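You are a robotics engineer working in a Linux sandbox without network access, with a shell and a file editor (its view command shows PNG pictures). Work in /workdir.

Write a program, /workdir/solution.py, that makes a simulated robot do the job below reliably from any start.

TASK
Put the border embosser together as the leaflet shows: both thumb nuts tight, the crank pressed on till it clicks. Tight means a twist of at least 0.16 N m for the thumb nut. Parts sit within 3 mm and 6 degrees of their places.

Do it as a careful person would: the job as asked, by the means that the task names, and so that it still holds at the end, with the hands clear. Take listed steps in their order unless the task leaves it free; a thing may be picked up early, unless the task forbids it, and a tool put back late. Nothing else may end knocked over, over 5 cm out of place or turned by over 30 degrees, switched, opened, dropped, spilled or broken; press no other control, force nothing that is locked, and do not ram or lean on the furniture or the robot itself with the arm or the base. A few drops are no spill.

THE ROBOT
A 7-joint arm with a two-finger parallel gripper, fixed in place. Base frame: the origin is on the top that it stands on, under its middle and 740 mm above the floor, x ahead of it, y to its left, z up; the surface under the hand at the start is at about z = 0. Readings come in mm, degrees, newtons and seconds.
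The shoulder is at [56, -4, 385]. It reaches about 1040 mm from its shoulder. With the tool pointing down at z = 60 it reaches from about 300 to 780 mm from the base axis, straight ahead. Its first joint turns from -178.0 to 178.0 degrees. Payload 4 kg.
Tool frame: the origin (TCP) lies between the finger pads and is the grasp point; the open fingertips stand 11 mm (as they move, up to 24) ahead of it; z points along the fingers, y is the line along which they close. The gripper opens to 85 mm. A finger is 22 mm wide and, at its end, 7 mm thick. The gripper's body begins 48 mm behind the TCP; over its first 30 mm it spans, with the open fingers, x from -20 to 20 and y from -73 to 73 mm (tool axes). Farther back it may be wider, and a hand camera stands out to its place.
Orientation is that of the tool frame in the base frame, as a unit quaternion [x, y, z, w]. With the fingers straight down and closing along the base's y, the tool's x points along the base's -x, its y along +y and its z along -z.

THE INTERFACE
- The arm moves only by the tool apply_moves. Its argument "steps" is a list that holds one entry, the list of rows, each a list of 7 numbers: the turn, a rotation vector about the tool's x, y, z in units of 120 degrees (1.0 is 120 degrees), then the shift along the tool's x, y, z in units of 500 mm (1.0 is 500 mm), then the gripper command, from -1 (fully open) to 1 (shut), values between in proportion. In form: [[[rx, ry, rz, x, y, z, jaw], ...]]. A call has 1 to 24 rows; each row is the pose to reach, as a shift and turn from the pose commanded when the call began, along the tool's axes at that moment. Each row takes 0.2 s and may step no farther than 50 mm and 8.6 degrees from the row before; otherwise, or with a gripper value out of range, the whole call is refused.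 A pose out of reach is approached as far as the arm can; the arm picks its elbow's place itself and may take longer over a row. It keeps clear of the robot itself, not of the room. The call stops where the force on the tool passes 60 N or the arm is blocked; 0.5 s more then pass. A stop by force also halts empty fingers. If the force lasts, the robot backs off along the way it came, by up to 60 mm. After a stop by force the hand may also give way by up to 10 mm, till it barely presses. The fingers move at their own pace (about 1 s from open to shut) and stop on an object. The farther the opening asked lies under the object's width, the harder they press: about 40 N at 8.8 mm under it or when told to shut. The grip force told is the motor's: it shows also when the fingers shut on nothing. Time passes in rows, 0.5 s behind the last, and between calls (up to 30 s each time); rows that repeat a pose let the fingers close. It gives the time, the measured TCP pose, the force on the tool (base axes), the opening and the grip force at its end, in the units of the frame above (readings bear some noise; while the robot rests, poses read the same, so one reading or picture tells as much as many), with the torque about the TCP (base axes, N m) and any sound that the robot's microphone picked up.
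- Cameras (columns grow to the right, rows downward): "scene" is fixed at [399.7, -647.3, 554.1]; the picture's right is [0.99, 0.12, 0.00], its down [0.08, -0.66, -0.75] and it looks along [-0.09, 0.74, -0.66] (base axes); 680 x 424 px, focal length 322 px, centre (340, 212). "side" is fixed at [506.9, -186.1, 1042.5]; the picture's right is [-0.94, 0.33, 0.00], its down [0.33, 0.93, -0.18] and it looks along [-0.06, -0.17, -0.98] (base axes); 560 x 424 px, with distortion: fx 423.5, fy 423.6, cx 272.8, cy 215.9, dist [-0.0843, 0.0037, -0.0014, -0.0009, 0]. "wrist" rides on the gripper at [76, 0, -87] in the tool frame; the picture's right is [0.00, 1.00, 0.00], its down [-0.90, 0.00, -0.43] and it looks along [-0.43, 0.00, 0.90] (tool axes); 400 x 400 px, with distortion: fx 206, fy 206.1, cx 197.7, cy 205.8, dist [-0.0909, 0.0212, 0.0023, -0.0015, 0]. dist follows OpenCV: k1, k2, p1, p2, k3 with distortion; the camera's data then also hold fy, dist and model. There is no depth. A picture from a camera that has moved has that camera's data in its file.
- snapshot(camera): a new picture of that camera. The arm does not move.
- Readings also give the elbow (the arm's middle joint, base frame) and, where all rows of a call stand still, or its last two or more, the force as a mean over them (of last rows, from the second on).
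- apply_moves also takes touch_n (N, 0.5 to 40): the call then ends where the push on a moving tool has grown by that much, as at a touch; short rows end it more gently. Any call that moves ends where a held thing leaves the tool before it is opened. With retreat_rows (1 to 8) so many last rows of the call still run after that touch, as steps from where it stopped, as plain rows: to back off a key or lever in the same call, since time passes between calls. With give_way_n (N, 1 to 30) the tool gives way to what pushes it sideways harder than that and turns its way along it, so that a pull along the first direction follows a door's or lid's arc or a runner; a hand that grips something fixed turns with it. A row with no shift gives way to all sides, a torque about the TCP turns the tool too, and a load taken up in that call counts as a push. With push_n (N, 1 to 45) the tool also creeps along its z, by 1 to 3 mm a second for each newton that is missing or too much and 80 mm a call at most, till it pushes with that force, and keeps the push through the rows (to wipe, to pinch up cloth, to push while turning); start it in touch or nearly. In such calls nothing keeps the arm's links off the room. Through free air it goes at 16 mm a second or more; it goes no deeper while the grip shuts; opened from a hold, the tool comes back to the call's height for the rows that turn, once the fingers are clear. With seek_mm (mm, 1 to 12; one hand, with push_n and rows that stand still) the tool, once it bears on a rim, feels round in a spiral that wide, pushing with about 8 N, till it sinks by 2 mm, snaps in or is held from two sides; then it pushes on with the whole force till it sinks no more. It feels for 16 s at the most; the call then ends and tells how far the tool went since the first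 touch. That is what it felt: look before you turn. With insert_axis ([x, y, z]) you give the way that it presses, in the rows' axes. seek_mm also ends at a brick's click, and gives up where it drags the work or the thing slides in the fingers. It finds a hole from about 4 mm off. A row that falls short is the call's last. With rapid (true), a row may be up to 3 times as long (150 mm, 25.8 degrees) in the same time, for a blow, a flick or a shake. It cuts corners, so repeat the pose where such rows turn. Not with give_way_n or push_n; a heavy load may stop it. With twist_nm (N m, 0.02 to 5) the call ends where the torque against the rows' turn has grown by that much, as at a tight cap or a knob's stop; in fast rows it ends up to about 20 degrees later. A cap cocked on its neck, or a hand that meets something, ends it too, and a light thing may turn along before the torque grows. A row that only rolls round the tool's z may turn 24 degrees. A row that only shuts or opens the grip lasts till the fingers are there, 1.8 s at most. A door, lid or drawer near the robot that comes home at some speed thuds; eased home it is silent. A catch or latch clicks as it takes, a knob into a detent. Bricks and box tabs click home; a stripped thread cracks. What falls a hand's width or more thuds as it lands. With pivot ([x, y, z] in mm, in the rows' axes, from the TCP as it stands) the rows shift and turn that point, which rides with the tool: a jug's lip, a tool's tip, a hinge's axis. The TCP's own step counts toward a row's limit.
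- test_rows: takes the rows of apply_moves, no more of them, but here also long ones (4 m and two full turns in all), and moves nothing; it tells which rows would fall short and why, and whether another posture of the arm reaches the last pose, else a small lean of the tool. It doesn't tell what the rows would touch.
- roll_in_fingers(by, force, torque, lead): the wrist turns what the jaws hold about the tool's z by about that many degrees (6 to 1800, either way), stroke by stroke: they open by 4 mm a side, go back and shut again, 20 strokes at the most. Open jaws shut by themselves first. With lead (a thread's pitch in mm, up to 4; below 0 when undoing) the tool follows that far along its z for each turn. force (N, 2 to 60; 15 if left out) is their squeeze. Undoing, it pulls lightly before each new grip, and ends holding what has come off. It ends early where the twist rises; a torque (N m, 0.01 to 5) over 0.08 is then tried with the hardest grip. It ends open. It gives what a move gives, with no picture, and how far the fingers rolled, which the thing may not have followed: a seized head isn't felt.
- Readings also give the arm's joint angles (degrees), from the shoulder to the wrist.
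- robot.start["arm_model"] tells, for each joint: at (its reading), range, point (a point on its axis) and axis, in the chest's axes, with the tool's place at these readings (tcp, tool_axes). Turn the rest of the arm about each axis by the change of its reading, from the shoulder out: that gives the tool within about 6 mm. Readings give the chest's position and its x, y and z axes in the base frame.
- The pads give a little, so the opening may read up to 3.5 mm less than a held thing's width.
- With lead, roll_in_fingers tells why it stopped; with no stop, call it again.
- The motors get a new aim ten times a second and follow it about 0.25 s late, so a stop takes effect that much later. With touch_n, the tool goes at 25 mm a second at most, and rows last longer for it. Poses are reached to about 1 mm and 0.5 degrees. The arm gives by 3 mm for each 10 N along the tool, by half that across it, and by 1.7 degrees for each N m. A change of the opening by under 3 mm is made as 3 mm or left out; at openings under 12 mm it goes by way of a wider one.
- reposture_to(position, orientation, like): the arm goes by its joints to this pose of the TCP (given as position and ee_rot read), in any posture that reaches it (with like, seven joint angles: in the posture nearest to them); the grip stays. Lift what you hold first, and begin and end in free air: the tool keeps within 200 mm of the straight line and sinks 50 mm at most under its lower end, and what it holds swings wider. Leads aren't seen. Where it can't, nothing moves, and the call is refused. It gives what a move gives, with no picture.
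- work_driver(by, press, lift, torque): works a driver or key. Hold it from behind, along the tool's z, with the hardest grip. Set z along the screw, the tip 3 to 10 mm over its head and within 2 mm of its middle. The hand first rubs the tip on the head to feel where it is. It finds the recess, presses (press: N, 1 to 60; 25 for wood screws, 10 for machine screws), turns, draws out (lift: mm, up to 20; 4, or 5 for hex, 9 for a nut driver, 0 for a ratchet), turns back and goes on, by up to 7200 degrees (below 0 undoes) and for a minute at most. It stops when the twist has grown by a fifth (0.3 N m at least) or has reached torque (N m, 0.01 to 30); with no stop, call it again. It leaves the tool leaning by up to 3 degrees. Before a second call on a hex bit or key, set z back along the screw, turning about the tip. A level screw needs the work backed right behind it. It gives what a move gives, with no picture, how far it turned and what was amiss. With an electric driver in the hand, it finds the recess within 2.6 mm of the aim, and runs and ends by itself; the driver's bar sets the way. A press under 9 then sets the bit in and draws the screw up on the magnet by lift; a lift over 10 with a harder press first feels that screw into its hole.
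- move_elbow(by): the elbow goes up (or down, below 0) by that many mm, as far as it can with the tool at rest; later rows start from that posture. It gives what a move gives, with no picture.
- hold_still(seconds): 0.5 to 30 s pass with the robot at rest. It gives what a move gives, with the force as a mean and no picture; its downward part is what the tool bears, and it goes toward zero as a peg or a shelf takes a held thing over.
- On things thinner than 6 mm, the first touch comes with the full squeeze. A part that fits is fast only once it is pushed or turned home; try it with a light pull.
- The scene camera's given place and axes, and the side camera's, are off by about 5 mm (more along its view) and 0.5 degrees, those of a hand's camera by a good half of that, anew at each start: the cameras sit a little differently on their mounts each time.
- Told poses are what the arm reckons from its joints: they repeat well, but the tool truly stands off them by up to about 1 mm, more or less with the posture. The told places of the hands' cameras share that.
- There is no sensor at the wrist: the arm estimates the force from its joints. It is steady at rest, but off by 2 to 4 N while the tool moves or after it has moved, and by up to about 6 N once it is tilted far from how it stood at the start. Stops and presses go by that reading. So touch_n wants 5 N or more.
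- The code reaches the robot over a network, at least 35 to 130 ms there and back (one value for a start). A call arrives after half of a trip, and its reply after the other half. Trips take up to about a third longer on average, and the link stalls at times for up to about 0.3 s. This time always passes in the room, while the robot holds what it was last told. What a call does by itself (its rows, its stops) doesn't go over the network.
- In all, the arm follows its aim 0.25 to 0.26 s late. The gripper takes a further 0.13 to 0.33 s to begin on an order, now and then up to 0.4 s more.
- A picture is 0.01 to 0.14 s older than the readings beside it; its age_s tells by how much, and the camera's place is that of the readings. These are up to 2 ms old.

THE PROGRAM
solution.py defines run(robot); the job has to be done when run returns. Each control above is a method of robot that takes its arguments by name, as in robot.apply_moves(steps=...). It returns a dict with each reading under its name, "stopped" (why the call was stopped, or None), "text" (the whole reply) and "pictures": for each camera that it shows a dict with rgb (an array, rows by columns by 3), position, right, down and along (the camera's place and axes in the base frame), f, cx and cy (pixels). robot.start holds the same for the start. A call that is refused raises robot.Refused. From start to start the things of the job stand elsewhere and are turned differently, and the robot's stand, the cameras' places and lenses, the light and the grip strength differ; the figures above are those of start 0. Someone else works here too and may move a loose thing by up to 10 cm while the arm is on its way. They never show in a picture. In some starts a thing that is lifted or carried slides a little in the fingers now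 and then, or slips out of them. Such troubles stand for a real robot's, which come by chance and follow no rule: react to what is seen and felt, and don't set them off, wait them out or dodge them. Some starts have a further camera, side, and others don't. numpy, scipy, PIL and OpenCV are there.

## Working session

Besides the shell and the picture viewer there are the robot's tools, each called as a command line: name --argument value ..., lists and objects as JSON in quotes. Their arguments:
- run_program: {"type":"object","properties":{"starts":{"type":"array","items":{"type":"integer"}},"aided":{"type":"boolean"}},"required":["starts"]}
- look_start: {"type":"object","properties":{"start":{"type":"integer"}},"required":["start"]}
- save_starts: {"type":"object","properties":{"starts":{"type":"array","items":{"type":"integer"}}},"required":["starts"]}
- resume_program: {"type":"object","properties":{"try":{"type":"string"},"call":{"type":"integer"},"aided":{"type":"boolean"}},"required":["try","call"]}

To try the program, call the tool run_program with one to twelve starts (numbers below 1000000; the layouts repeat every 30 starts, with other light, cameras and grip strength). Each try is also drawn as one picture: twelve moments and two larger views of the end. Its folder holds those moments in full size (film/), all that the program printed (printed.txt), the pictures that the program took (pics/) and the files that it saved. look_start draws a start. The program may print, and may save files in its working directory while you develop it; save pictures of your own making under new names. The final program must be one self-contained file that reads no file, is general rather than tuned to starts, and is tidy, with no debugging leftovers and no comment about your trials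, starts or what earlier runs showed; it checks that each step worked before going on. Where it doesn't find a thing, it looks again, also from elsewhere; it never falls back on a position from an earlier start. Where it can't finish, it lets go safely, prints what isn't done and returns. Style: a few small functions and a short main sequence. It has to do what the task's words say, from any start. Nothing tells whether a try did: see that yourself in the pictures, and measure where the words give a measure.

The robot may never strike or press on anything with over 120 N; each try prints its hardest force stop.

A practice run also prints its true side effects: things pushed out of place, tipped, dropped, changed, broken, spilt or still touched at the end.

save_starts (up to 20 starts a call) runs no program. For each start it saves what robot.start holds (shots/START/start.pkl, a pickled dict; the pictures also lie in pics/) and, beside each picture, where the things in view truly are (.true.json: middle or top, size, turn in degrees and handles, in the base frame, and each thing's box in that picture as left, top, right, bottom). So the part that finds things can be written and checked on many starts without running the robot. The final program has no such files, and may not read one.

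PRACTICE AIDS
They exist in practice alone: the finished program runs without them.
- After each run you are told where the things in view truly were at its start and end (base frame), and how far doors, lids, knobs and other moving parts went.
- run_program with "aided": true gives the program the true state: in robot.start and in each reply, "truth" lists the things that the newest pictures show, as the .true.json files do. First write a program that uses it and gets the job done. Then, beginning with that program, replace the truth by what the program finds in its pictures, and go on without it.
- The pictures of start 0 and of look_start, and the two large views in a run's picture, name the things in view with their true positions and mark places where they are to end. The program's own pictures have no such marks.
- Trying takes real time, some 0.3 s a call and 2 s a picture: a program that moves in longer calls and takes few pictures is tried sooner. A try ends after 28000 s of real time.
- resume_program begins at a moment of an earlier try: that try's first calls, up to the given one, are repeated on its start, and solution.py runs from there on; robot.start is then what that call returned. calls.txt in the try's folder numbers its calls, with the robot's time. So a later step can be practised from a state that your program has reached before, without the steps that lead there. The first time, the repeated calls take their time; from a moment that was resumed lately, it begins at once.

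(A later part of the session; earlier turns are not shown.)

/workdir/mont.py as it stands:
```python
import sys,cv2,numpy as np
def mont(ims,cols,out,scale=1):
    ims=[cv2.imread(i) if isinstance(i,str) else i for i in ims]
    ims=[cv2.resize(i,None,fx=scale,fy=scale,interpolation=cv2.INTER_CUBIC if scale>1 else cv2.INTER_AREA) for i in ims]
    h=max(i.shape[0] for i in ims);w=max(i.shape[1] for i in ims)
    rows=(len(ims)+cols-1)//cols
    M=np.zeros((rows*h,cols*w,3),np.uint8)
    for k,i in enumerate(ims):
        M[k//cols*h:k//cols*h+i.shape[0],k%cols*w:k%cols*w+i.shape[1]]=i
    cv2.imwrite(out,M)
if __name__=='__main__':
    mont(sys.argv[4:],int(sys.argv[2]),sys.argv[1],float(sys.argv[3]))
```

View /workdir/v/a.png

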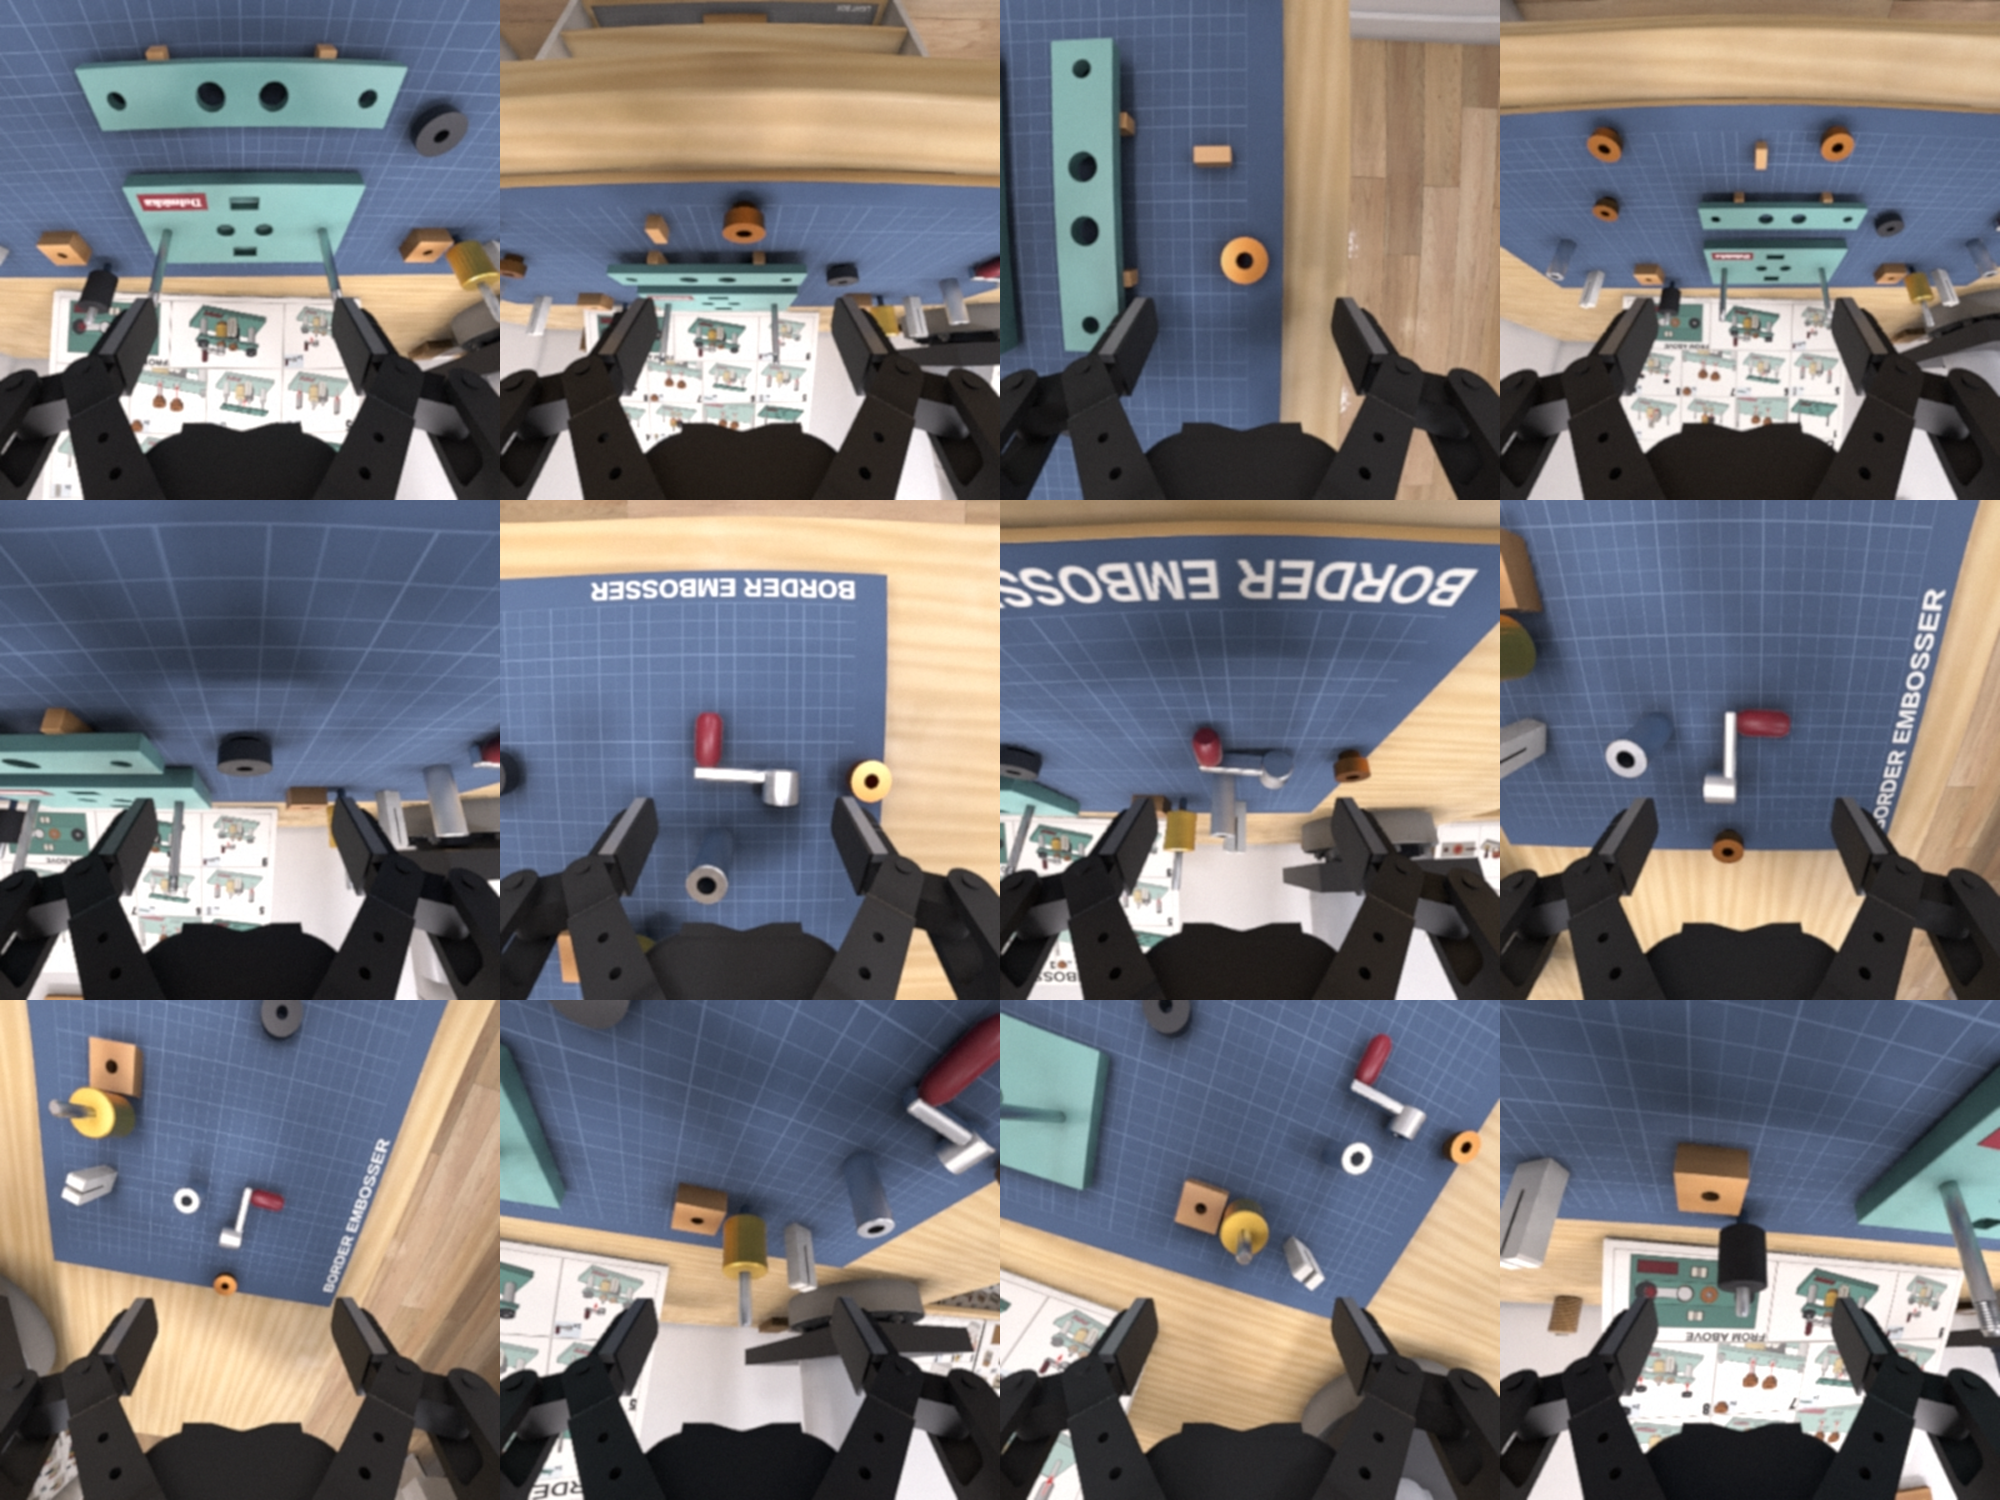

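View /workdir/v/b.png

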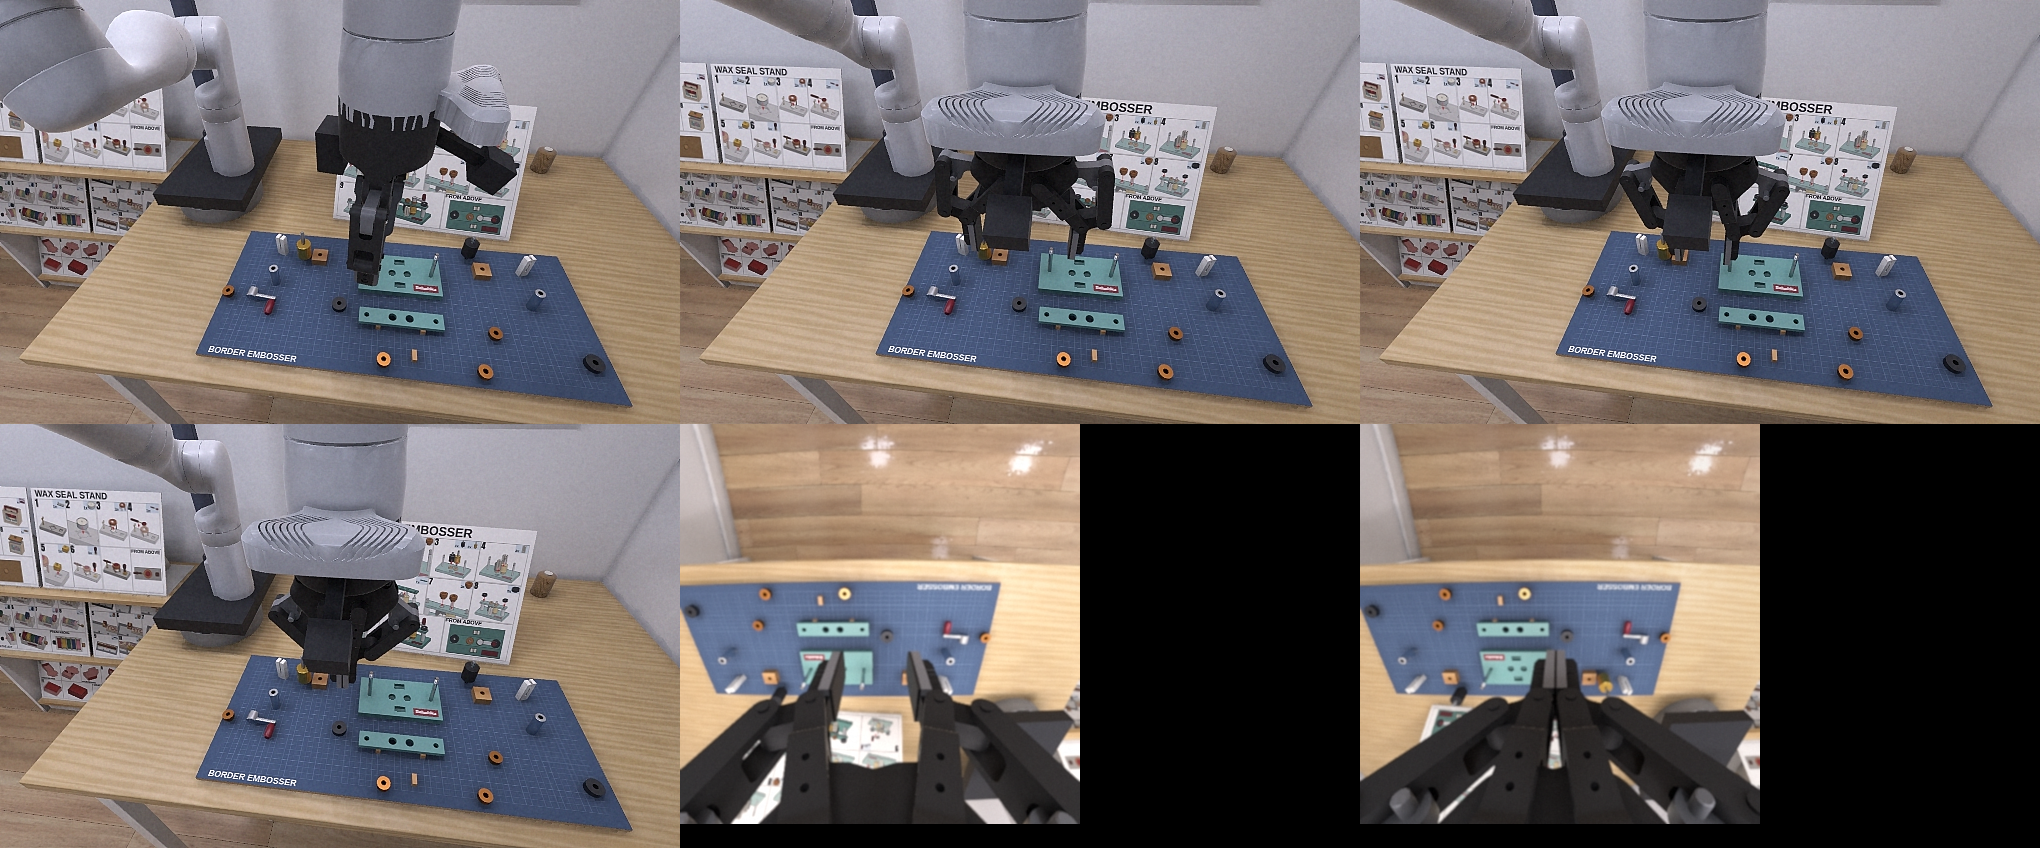

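```bash
cd /workdir; head -28 runs/006_start0/printed.txt | sed 's/F \[.*J/J/' 
```

```text
base0 t 5.9 pos [475.2, -263.5, 134.8] err [ 0.2  0.1 -0.2] [0.1 0.1 0. ] J [-42  46 -16  96  17  41 -72] stop None
base1 t 10.3 pos [472.5, -242.0, 126.8] err [ 0.1  0.4 -0.1] [ 0.2 -0.   0. ] J [-41  42 -18 110  38  24 -50] stop None
base2 t 14.9 pos [484.5, -245.0, 116.9] err [-0.5  0.  -0.1] [ 0.   0.1 -0.1] J [-52  53 -37  96  42  46  -4] stop None
base3 t 19.4 pos [474.4, -245.4, 136.3] err [ 0.1  0.3 -0.2] [0.1 0.2 0.1] J [-68  57 -54  99  48  47  41] stop None
base4 t 23.8 pos [475.0, -230.4, 125.5] err [ 0.   0.3 -0.5] [0.1 0.1 0.1] J [-62  60 -58  99  60  58  71] stop None
base5 t 33.6 pos [480.1, -241.5, 117.3] err [-0.4  0.3 -0. ] [-0.1 -0.  -0.1] J [ -22   48    4   92    7   45 -130] stop None
base6 t 39.0 pos [474.7, -276.4, 119.7] err [-0.3  0.5 -0.2] [-0.   0.2 -0.1] J [-60  64 -29  71   4  70 -51] stop None
   !! None []
bush0 t 47.0 pos [444.3, -411.3, 72.4] err [0. 0. 0.] [0. 0. 0.] J [-59  96 -26   3   2 117 -37] stop None
bush1 t 54.5 pos [416.0, -409.1, 37.0] err [ 0.1 -0.1 -0.3] [-0.1 -0.   0.1] J [-78  62 -30  98  33  16  34] stop None
bush2 t 60.5 pos [433.6, -389.6, 40.7] err [-0.3  0.1 -0.8] [-0.1  0.1  0.2] J [-52  59 -10  86  14  36 -25] stop None
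   !! None []
   !! None []
rest0 t 66.2 pos [508.5, -407.2, 146.8] err [0. 0. 0.] [0. 0. 0.] J [-53  88 -14   2  -9 116 -43] stop None
nut0 t 73.0 pos [359.9, -318.7, 51.4] err [-0.1  0.3 -0. ] [ 0.  -0.1  0.2] J [-67  75 -13  63  -9  82 -27] stop None
nut1 t 78.2 pos [360.3, -289.6, 41.2] err [ 0.3  0.1 -0.3] [0.  0.  0.4] J [-45  51  -2 112   4  17 -49] stop None
crank0 t 85.3 pos [208.5, -293.6, 48.3] err [0.5 0.2 0.1] [-0.1 -0.   0.3] J [-74  59 -30 144 -47 -51  12] stop None
crank1 t 91.6 pos [208.2, -344.0, 60.7] err [ 0.2  0.  -0.5] [ 0.2 -0.   0. ] J [ -97   76  -45   78 -151  -79  139] stop None
crank2 t 98.6 pos [196.1, -321.9, 65.2] err [-0.4  0.1  0.2] [ 0.1 -0.   0.3] J [-110   76  -71  124  -92  -67  169] stop None
   !! None []
   !! None []
   !! None []
crank3 t 102.8 pos [199.2, -317.8, 150.3] err [0. 0. 0.] [0. 0. 0.] J [-106  101 -115  124  -94 -117  175] stop None
brass0 t 109.1 pos [285.5, -241.5, 101.8] err [-0.3  0.3 -0.6] [-0.1  0.1  0.3] J [ -91   94  -85   89 -123 -100  110] stop None
brass1 t 113.3 pos [264.6, -185.4, 123.2] err [-0.5 -0.3 -0.8] [0.2 0.4 0.2] J [-90  73 -84 136 -98 -74  66] stop None
rubber0 t 120.0 pos [627.1, -192.4, 85.2] err [-2.   2.3 -2.2] [-0.   0.3  0.2] J [ -34   97  -89    1 -125 -113  128] stop None
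   !! None []
   !! None []
```

```bash
cd /workdir; head -19 runs/005_start1/printed.txt | cut -c1-230; cat > cams.py <<'E'
import pickle,numpy as np
from scipy.spatial.transform import Rotation as Rot
for s in range(0,30,3):
    st=pickle.load(open(f'shots/{s}/start.pkl','rb')); p=st['pictures']['wrist']; R=Rot.from_quat(st['ee_rot']).as_matrix()
    print(s,np.round(R.T@(p['position']-st['position']),1),np.round(R.T@p['along'],3),p['f'],p['cx'],p['cy'],p['dist'],p['rgb'].shape, st['arm_model']['range'][3])
E
python3 cams.py; python3 mont.py v/a.png 5 1 shots/{2,3,4,6,9,12,13,16,19,22,23,24,26,27,29}/pics/000_wrist.png
```

```text
 t 1.0 pos [544.1, -9.7, 357.4] err [0.2 0.1 0.2] [ 0.  -0.1 -0. ] F [0.9, 2.3, -0.8] M [-0.28, 0.23, -0.03] open 85.3 0.0 J [-34  37 -58  81  32  79 155] stop None
ik [-27.  20.  -0.  91.  -0.  69. -79.] 4.853332975948721e-12
 t 13.5 pos [450.0, -200.0, 359.8] err [0. 0. 0.] [0. 0. 0.] F [0.8, 1.3, -0.6] M [0.04, 0.2, -0.12] open 85.3 0.0 J [-25  20   3  91  -1  69 -77] stop None
time_s: 13.5
position: [450.0, -200.0, 359.8]
ee_rot: [-0.603, 0.798, 0.0, 0.0]
wrist_force: [0.8, 1.3, -0.6]
moment: [0.04, 0.2, -0.12]
opening: 85.3
finger_force: 0.0
joint angles: [-24.9, 20.0, 3.4, 90.7, -1.3, 69.4, -77.4]
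elbow: [188.1, -65.0, 780.2]
chest position: [0.1, -0.2, 384.8]
chest axes: [[1.0, 0.0, 0.0], [0.0, 1.0, 0.0], [0.0, 0.0, 1.0]]
 t 14.2 pos [450.0, -200.0, 359.7] err [ 0.   0.  -0.3] [0.  0.  0.2] F [0.8, 1.3, -0.6] M [0.03, 0.2, -0.12] open 85.3 0.1 J [-25  20   3  91  -1  69 -77] stop None
 t 16.4 pos [373.2, 57.6, 257.1] err [0.6 0.  0.6] [-0.1  0.1 -0.2] F [1.6, 2.2, -1.0] M [-0.13, 0.18, 0.07] open 85.3 0.0 J [-24  15 -12 130 -36  40 -65] stop None
 t 17.8 pos [469.2, 30.3, 256.6] err [0.5 0.3 0.1] [ 0.1  0.2 -0. ] F [0.9, 1.8, -0.5] M [-0.25, 0.11, 0.01] open 85.3 0.0 J [-21  25  -8 113 -31  46 -71] stop None
 t 19.2 pos [565.6, 2.1, 256.6] err [ 0.8 -0.4  0.1] [ 0.   0.2 -0.2] F [3.2, 1.8, -0.5] M [-0.27, 0.37, 0.09] open 85.3 0.0 J [-19  35  -7  93 -26  54 -76] stop None
 t 20.6 pos [661.4, -25.9, 256.5] err [ 0.4 -0.8  0. ] [ 0.   0.2 -0.2] F [1.1, 1.3, -0.6] M [-0.14, 0.14, 0.08] open 85.3 0.1 J [-17  46  -4  70 -24  65 -81] stop None
0 [ 76.9  -0.1 -86. ] [-0.429  0.001  0.903] 206.0 197.7 205.8 [-0.0909  0.0212  0.0023 -0.0015  0.    ] (400, 400, 3) [2.0, 145.0]
3 [ 75.6   0.3 -85.8] [-0.429  0.     0.903] 206.0 197.7 205.8 [-0.0909  0.0212  0.0023 -0.0015  0.    ] (400, 400, 3) [2.0, 145.0]
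6 [ 77.2  -0.5 -85.6] [-0.43   0.001  0.903] 206.0 197.7 205.8 [-0.0909  0.0212  0.0023 -0.0015  0.    ] (400, 400, 3) [2.0, 145.0]
9 [ 76.9  -0.5 -85.8] [-0.43   0.001  0.903] 206.0 197.7 205.8 [-0.0909  0.0212  0.0023 -0.0015  0.    ] (400, 400, 3) [2.0, 145.0]
12 [ 75.4   0.2 -85.6] [-0.43   0.     0.903] 206.0 197.7 205.8 [-0.0909  0.0212  0.0023 -0.0015  0.    ] (400, 400, 3) [2.0, 145.0]
15 [ 76.6  -0.8 -86. ] [-0.431  0.001  0.902] 206.0 197.7 205.8 [-0.0909  0.0212  0.0023 -0.0015  0.    ] (400, 400, 3) [2.0, 145.0]
18 [ 76.5  -0.8 -85.9] [-0.431  0.     0.902] 206.0 197.7 205.8 [-0.0909  0.0212  0.0023 -0.0015  0.    ] (400, 400, 3) [2.0, 145.0]
21 [ 76.9  -0.9 -85.8] [-0.43   0.001  0.903] 206.0 197.7 205.8 [-0.0909  0.0212  0.0023 -0.0015  0.    ] (400, 400, 3) [2.0, 145.0]
24 [ 77.   -0.6 -85.6] [-0.431  0.001  0.902] 206.0 197.7 205.8 [-0.0909  0.0212  0.0023 -0.0015  0.    ] (400, 400, 3) [2.0, 145.0]
27 [ 76.4   0.5 -86.1] [-0.43   0.001  0.903] 206.0 197.7 205.8 [-0.0909  0.0212  0.0023 -0.0015  0.    ] (400, 400, 3) [2.0, 145.0]
```

View /workdir/v/a.png

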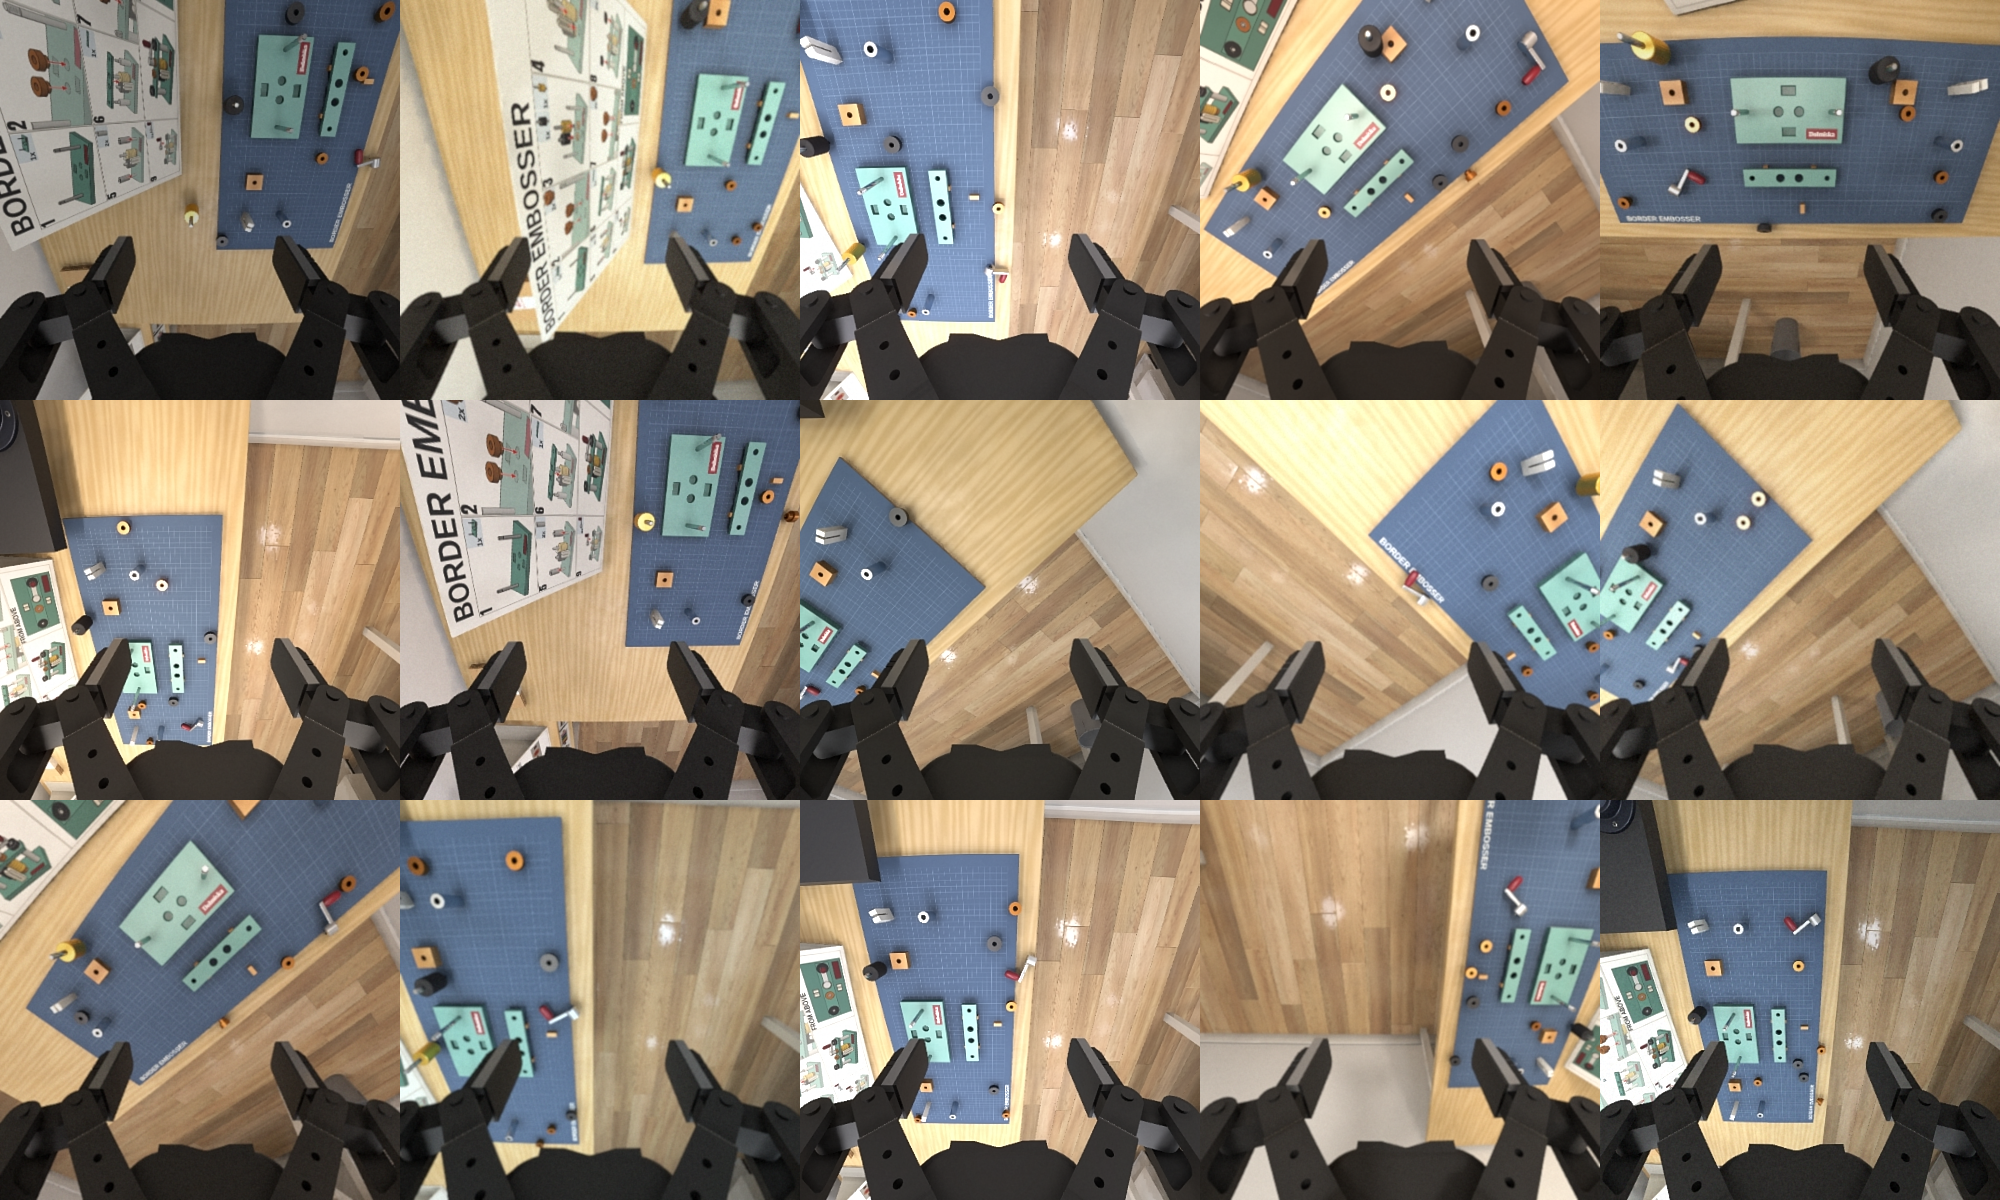

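```bash
cd /workdir; python3 - <<'E'
import pickle,numpy as np,glob
for r in ('005_start1','006_start0'):
  for f in sorted(glob.glob(f'runs/{r}/*.pkl'))[::4]:
    d=pickle.load(open(f,'rb')); p=d['pic']; R=d['rot']
    if p['rgb'].shape[0]==400: print(f,np.round(R.T@(p['position']-d['pos']),1),np.round(R.T@p['along'],3),p['age_s'])
E
cat > geo.py <<'E'
import pickle,numpy as np,cv2
from scipy.spatial.transform import Rotation as Rot
from scipy.optimize import least_squares
def load(f): return pickle.load(open(f,'rb'))['pic']
def proj(pic,P,c=np.zeros(6)):
    A=np.array([pic['right'],pic['down'],pic['along']])
    d=((P-pic['position'])@A.T-c[:3])@Rot.from_rotvec(np.radians(c[3:])).as_matrix()
    x=d[...,0]/d[...,2];y=d[...,1]/d[...,2]
    k1,k2,p1,p2,k3=pic.get('dist',np.zeros(5)); r=x*x+y*y; s=1+k1*r+k2*r*r
    return np.stack([pic['f']*(x*s+2*p1*x*y+p2*(r+2*x*x))+pic['cx'],pic.get('fy',pic['f'])*(y*s+p1*(r+2*y*y)+2*p2*x*y)+pic['cy']],-1)
def circ(x,y,z,r,n=24):
    a=np.arange(n)*2*np.pi/n; return np.c_[x+r*np.cos(a),y+r*np.sin(a),np.full(n,z)],np.c_[-np.sin(a),np.cos(a),0*a]
def line(a,b,n):
    a,b=np.array(a,float),np.array(b,float); t=(np.arange(n)+.5)/n
    return a+t[:,None]*(b-a),np.tile((b-a)/np.linalg.norm(b-a),(n,1))
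def rect(x,y,z,w,h,n=8):
    c=[(x-w/2,y-h/2,z),(x+w/2,y-h/2,z),(x+w/2,y+h/2,z),(x-w/2,y+h/2,z)]
    L=[line(c[i],c[(i+1)%4],n) for i in range(4)]; return np.vstack([l[0] for l in L]),np.vstack([l[1] for l in L])
def cat(L): return np.vstack([l[0] for l in L]),np.vstack([l[1] for l in L])
def search(pic,P,T,c,rng):
    q=proj(pic,P,c); t=proj(pic,P+T*.1,c)-q; t/=np.linalg.norm(t,axis=1)[:,None]; n=np.c_[-t[:,1],t[:,0]]
    s=np.arange(-rng-1,rng+1.01,.25); im=cv2.GaussianBlur(pic['rgb'].astype(np.float32),(0,0),.6)
    g=(q[:,None]+s[None,:,None]*n[:,None]).astype(np.float32)
    v=cv2.remap(im,g[...,0],g[...,1],cv2.INTER_CUBIC)
    m=np.linalg.norm(v[:,8:]-v[:,:-8],axis=2); s=s[4:-4]; k=np.argmax(m*np.exp(-.5*(s/rng)**2),1)
    i=np.arange(len(k))
    for _ in range(6): k=np.clip(k,1,len(s)-2); k=k+(m[i,k+1]>m[i,k])*1-(m[i,k-1]>m[i,k])*1
    k=np.clip(k,2,len(s)-3); a,b,d=m[i,k-2],m[i,k],m[i,k+2]; off=s[k]+.5*np.clip(.5*(a-d)/(a-2*b+d-1e-6),-1,1)
    ok=(b>12)&(q[:,0]>3)&(q[:,0]<397)&(q[:,1]>3)&(q[:,1]<335)&((q[:,1]<232)|(abs(q[:,0]-195)<62))
    return q+off[:,None]*n,n,ok
def solve(pics,model,x0,cam=None,rngs=(8,5,3,2,2),free=None):
    names=list(x0); free=free or names; x=dict(x0); c=np.zeros(6) if cam is None else cam
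    for rng in rngs:
        M=[search(p,*model(x,p),c,rng) for p in pics]
        def res(v):
            y=dict(x); y.update(zip(free,v)); cc=v[len(free):] if cam is None else c
            return np.concatenate([np.sum((proj(p,model(y,p)[0],cc)-q)*n,1)[ok] for p,(q,n,ok) in zip(pics,M)]+[(v[:len(free)]-[x0[k] for k in free])*.02])
        o=least_squares(res,np.r_[[x[k] for k in free],c if cam is None else []],loss='cauchy',f_scale=rng/6)
        x.update(zip(free,o.x)); c=o.x[len(free):] if cam is None else c
    print('med',np.median(abs(o.fun)).round(3),{k:round(float(v),2) for k,v in x.items()},c.round(2)); return x,c
def show(pics,model,x,c,out,half=70,sc=4,cols=4):
    from mont import mont
    O=[]
    for p in pics:
        q=proj(p,model(x,p)[0],c); m=np.round((q.min(0)+q.max(0))/2).astype(int)-half
        im=cv2.warpAffine(p['rgb'][...,::-1],np.array([[sc,0,-sc*m[0]],[0,sc,-sc*m[1]]],float),(2*half*sc,2*half*sc),flags=cv2.INTER_CUBIC)
        for u in (q-m)*sc: cv2.circle(im,tuple(np.round(u).astype(int)),1,(255,0,255),-1)
        O.append(im)
    mont(O,cols,out)
E
cat > g1.py <<'E'
from geo import *
def model(x,p):
    z=x['z']
    P,T=cat([rect(0,0,z,x['W'],x['H'],20),circ(x['hx'],0,z,x['hr']),circ(-x['hx'],0,z,x['hr']),rect(0,x['gy'],z,x['gw'],x['gh']),rect(0,-x['gy'],z,x['gw'],x['gh']),rect(x['lx'],x['ly'],z,x['lw'],x['lh']),
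      rect(x['px'],x['py'],x['pz'],x['pw'],x['ph'],15)]+[circ(x['px']+s*x['phx'],x['py'],x['pz'],x['phr']) for s in(1,-1)]+[circ(x['px']+s*x['psx'],x['py'],x['pz'],x['psr']) for s in(1,-1)])
    R=Rot.from_euler('z',x['yaw'],degrees=True).as_matrix()
    return P@R.T+[x['x'],x['y'],0],T@R.T
x0=dict(x=475,y=-230,yaw=0,z=24,W=164,H=92,hx=16,hr=7.5,gy=30,gw=21,gh=13,lx=50,ly=-33,lw=48,lh=16,px=0,py=-102,pz=26,pw=152,ph=30,phx=16,phr=7.5,psx=62,psr=5)
for fs in ([f'runs/006_start0/base{k}.pkl' for k in range(7)],[f'runs/005_start1/part{k}.pkl' for k in (0,1,2,3,6)]):
    pics=[load(f) for f in fs]
    x,c=solve(pics,model,x0,rngs=(8,6,),free=['x','y','yaw'])
    x,c=solve(pics,model,x0,rngs=(8,6,4,3,2,2))
    show(pics[:4],model,x,c,'v/a.png',half=130,sc=2)
E
python3 g1.py
```

```text
runs/005_start1/leaf0.pkl [ 77.6  -0.6 -86.2] [-0.431 -0.     0.902] 0.039
runs/005_start1/leaf2.pkl [ 77.2  -0.8 -86.5] [-0.431 -0.001  0.902] 0.04
runs/005_start1/leaf6.pkl [ 76.8  -0.5 -86.2] [-0.431 -0.002  0.902] 0.027
runs/005_start1/part0.pkl [ 76.3   0.3 -86.1] [-0.429 -0.001  0.903] 0.027
runs/005_start1/part12.pkl [ 76.8  -0.1 -85.8] [-0.43  -0.003  0.903] 0.053
runs/005_start1/part4.pkl [ 76.7   0.7 -85.6] [-0.429 -0.001  0.903] 0.048
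runs/005_start1/part8.pkl [ 76.5   0.3 -86.1] [-0.426  0.001  0.904] 0.041
runs/006_start0/base0.pkl [ 76.1   0.5 -86.2] [-0.43   0.002  0.903] 0.034
runs/006_start0/base4.pkl [ 76.6  -0.9 -86.2] [-0.43   0.     0.903] 0.027
runs/006_start0/brass1.pkl [ 75.8   0.  -86.2] [-0.43   0.002  0.903] 0.037
runs/006_start0/crank0.pkl [ 75.8   0.3 -86.1] [-0.43   0.002  0.903] 0.038
runs/006_start0/fing0.pkl [ 75.7  -0.2 -86.1] [-0.431 -0.     0.902] 0.039
runs/006_start0/fing4.pkl [ 76.1   0.5 -86.6] [-0.429  0.002  0.903] 0.042
runs/006_start0/nut0.pkl [ 76.9   0.6 -86.3] [-0.431  0.001  0.902] 0.03
runs/006_start0/rubber1.pkl [ 75.9  -0.  -86.1] [-0.431  0.     0.903] 0.037
med 0.4 {'x': 473.88, 'y': -230.2, 'yaw': 0.18, 'z': 24.0, 'W': 164.0, 'H': 92.0, 'hx': 16.0, 'hr': 7.5, 'gy': 30.0, 'gw': 21.0, 'gh': 13.0, 'lx': 50.0, 'ly': -33.0, 'lw': 48.0, 'lh': 16.0, 'px': 0.0, 'py': -102.0, 'pz': 26.0, 'pw': 152.0, 'ph': 30.0, 'phx': 16.0, 'phr': 7.5, 'psx': 62.0, 'psr': 5.0} [ 1.76  2.15 -2.99  0.35 -0.05 -0.  ]
med 0.132 {'x': 473.89, 'y': -230.01, 'yaw': 0.13, 'z': 22.1, 'W': 165.63, 'H': 93.0, 'hx': 15.46, 'hr': 7.43, 'gy': 29.2, 'gw': 21.35, 'gh': 13.2, 'lx': 50.75, 'ly': -30.21, 'lw': 48.32, 'lh': 11.65, 'px': -0.06, 'py': -103.07, 'pz': 24.42, 'pw': 153.79, 'ph': 30.46, 'phx': 15.47, 'phr': 6.97, 'psx': 62.76, 'psr': 4.2} [ 1.78  0.95 -3.49  0.23 -0.05  0.04]
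med 0.362 {'x': 475.79, 'y': -231.05, 'yaw': 0.09, 'z': 24.0, 'W': 164.0, 'H': 92.0, 'hx': 16.0, 'hr': 7.5, 'gy': 30.0, 'gw': 21.0, 'gh': 13.0, 'lx': 50.0, 'ly': -33.0, 'lw': 48.0, 'lh': 16.0, 'px': 0.0, 'py': -102.0, 'pz': 26.0, 'pw': 152.0, 'ph': 30.0, 'phx': 16.0, 'phr': 7.5, 'psx': 62.0, 'psr': 5.0} [ 2.68 -0.2  -0.33 -0.16  0.22 -0.24]
med 0.102 {'x': 475.78, 'y': -230.98, 'yaw': 0.01, 'z': 35.01, 'W': 163.48, 'H': 91.53, 'hx': 15.29, 'hr': 7.6, 'gy': 28.92, 'gw': 21.38, 'gh': 13.36, 'lx': 50.11, 'ly': -32.0, 'lw': 48.19, 'lh': 16.1, 'px': -0.01, 'py': -102.09, 'pz': 37.28, 'pw': 151.95, 'ph': 29.88, 'phx': 15.33, 'phr': 7.21, 'psx': 62.1, 'psr': 4.49} [ 2.61  4.85 -9.97 -0.08  0.23 -0.19]
```

```bash
cd /workdir; cat > g2.py <<'E'
from geo import *
exec(open('g1.py').read().split('x0=')[0])
x0=dict(x=475,y=-230,yaw=0,z=24,W=164,H=92,hx=15.3,hr=7.6,gy=29,gw=21.4,gh=13.4,lx=50,ly=-32,lw=48,lh=16,px=0,py=-102,pz=26,pw=152,ph=30,phx=15.3,phr=7.2,psx=62,psr=4.5)
C={}
for fs in ([f'runs/006_start0/base{k}.pkl' for k in range(7)],[f'runs/005_start1/part{k}.pkl' for k in (0,1,2,3,6)]):
  for mode in (1,0):
    pics=[]
    for f in fs:
        d=pickle.load(open(f,'rb')); p=d['pic']
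        if mode: p['position']=d['pos']+d['rot']@[76.3,0,-86.2]
        pics.append(p)
    import io,contextlib
    x,c=solve(pics,model,x0,rngs=(8,6,3,2),free=['x','y','yaw'])
    for p in pics:
        with contextlib.redirect_stdout(io.StringIO()): y,_=solve([p],model,x,cam=c,rngs=(2,2),free=['x','y','yaw'])
        print('   ',np.round([y['x'],y['y'],y['yaw']],2))
  C[fs[0].split('/')[1]]=(x,c)
pickle.dump(C,open('cal.pkl','wb'))
E
python3 g2.py | sed "s/'z': 24.*}//"
```

```text
med 0.209 {'x': 474.57, 'y': -230.53, 'yaw': -0.18,  [ 2.21  0.98 -2.73  0.08 -0.2   0.3 ]
    [ 4.7447e+02 -2.3050e+02 -1.7000e-01]
    [ 4.7451e+02 -2.3065e+02 -1.6000e-01]
    [ 4.7465e+02 -2.3056e+02 -1.6000e-01]
    [ 4.7427e+02 -2.3046e+02 -1.6000e-01]
    [ 4.7474e+02 -2.3035e+02 -2.5000e-01]
    [ 4.7469e+02 -2.3055e+02 -1.7000e-01]
    [ 4.7458e+02 -2.3055e+02 -1.8000e-01]
med 0.258 {'x': 473.9, 'y': -230.21, 'yaw': 0.16,  [ 1.7   2.07 -2.76  0.34 -0.04 -0.  ]
    [ 4.7373e+02 -2.3021e+02  1.9000e-01]
    [ 4.7376e+02 -2.2999e+02  1.8000e-01]
    [ 4.7416e+02 -2.3008e+02  1.3000e-01]
    [ 4.7376e+02 -2.3041e+02  1.6000e-01]
    [ 4.7386e+02 -2.3011e+02  1.3000e-01]
    [ 4.7413e+02 -2.3009e+02  1.7000e-01]
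    [ 4.7385e+02 -2.3053e+02  1.6000e-01]
med 0.195 {'x': 475.66, 'y': -230.39, 'yaw': -0.16,  [ 2.78 -0.16  0.39 -0.12  0.15 -0.04]
    [ 4.7584e+02 -2.3052e+02 -2.1000e-01]
    [ 4.7567e+02 -2.3051e+02 -1.4000e-01]
    [ 4.7576e+02 -2.3036e+02 -2.1000e-01]
    [ 4.7547e+02 -2.3025e+02 -1.5000e-01]
    [ 4.7561e+02 -2.3011e+02 -1.9000e-01]
med 0.152 {'x': 475.82, 'y': -231.05, 'yaw': -0.01,  [ 2.81  0.12 -0.01 -0.07  0.18 -0.19]
    [ 4.7589e+02 -2.3101e+02 -5.0000e-02]
    [ 4.7583e+02 -2.3108e+02  1.0000e-02]
    [ 4.7587e+02 -2.3102e+02 -5.0000e-02]
    [ 4.7576e+02 -2.3108e+02  1.0000e-02]
    [ 4.7579e+02 -2.3097e+02 -7.0000e-02]
```

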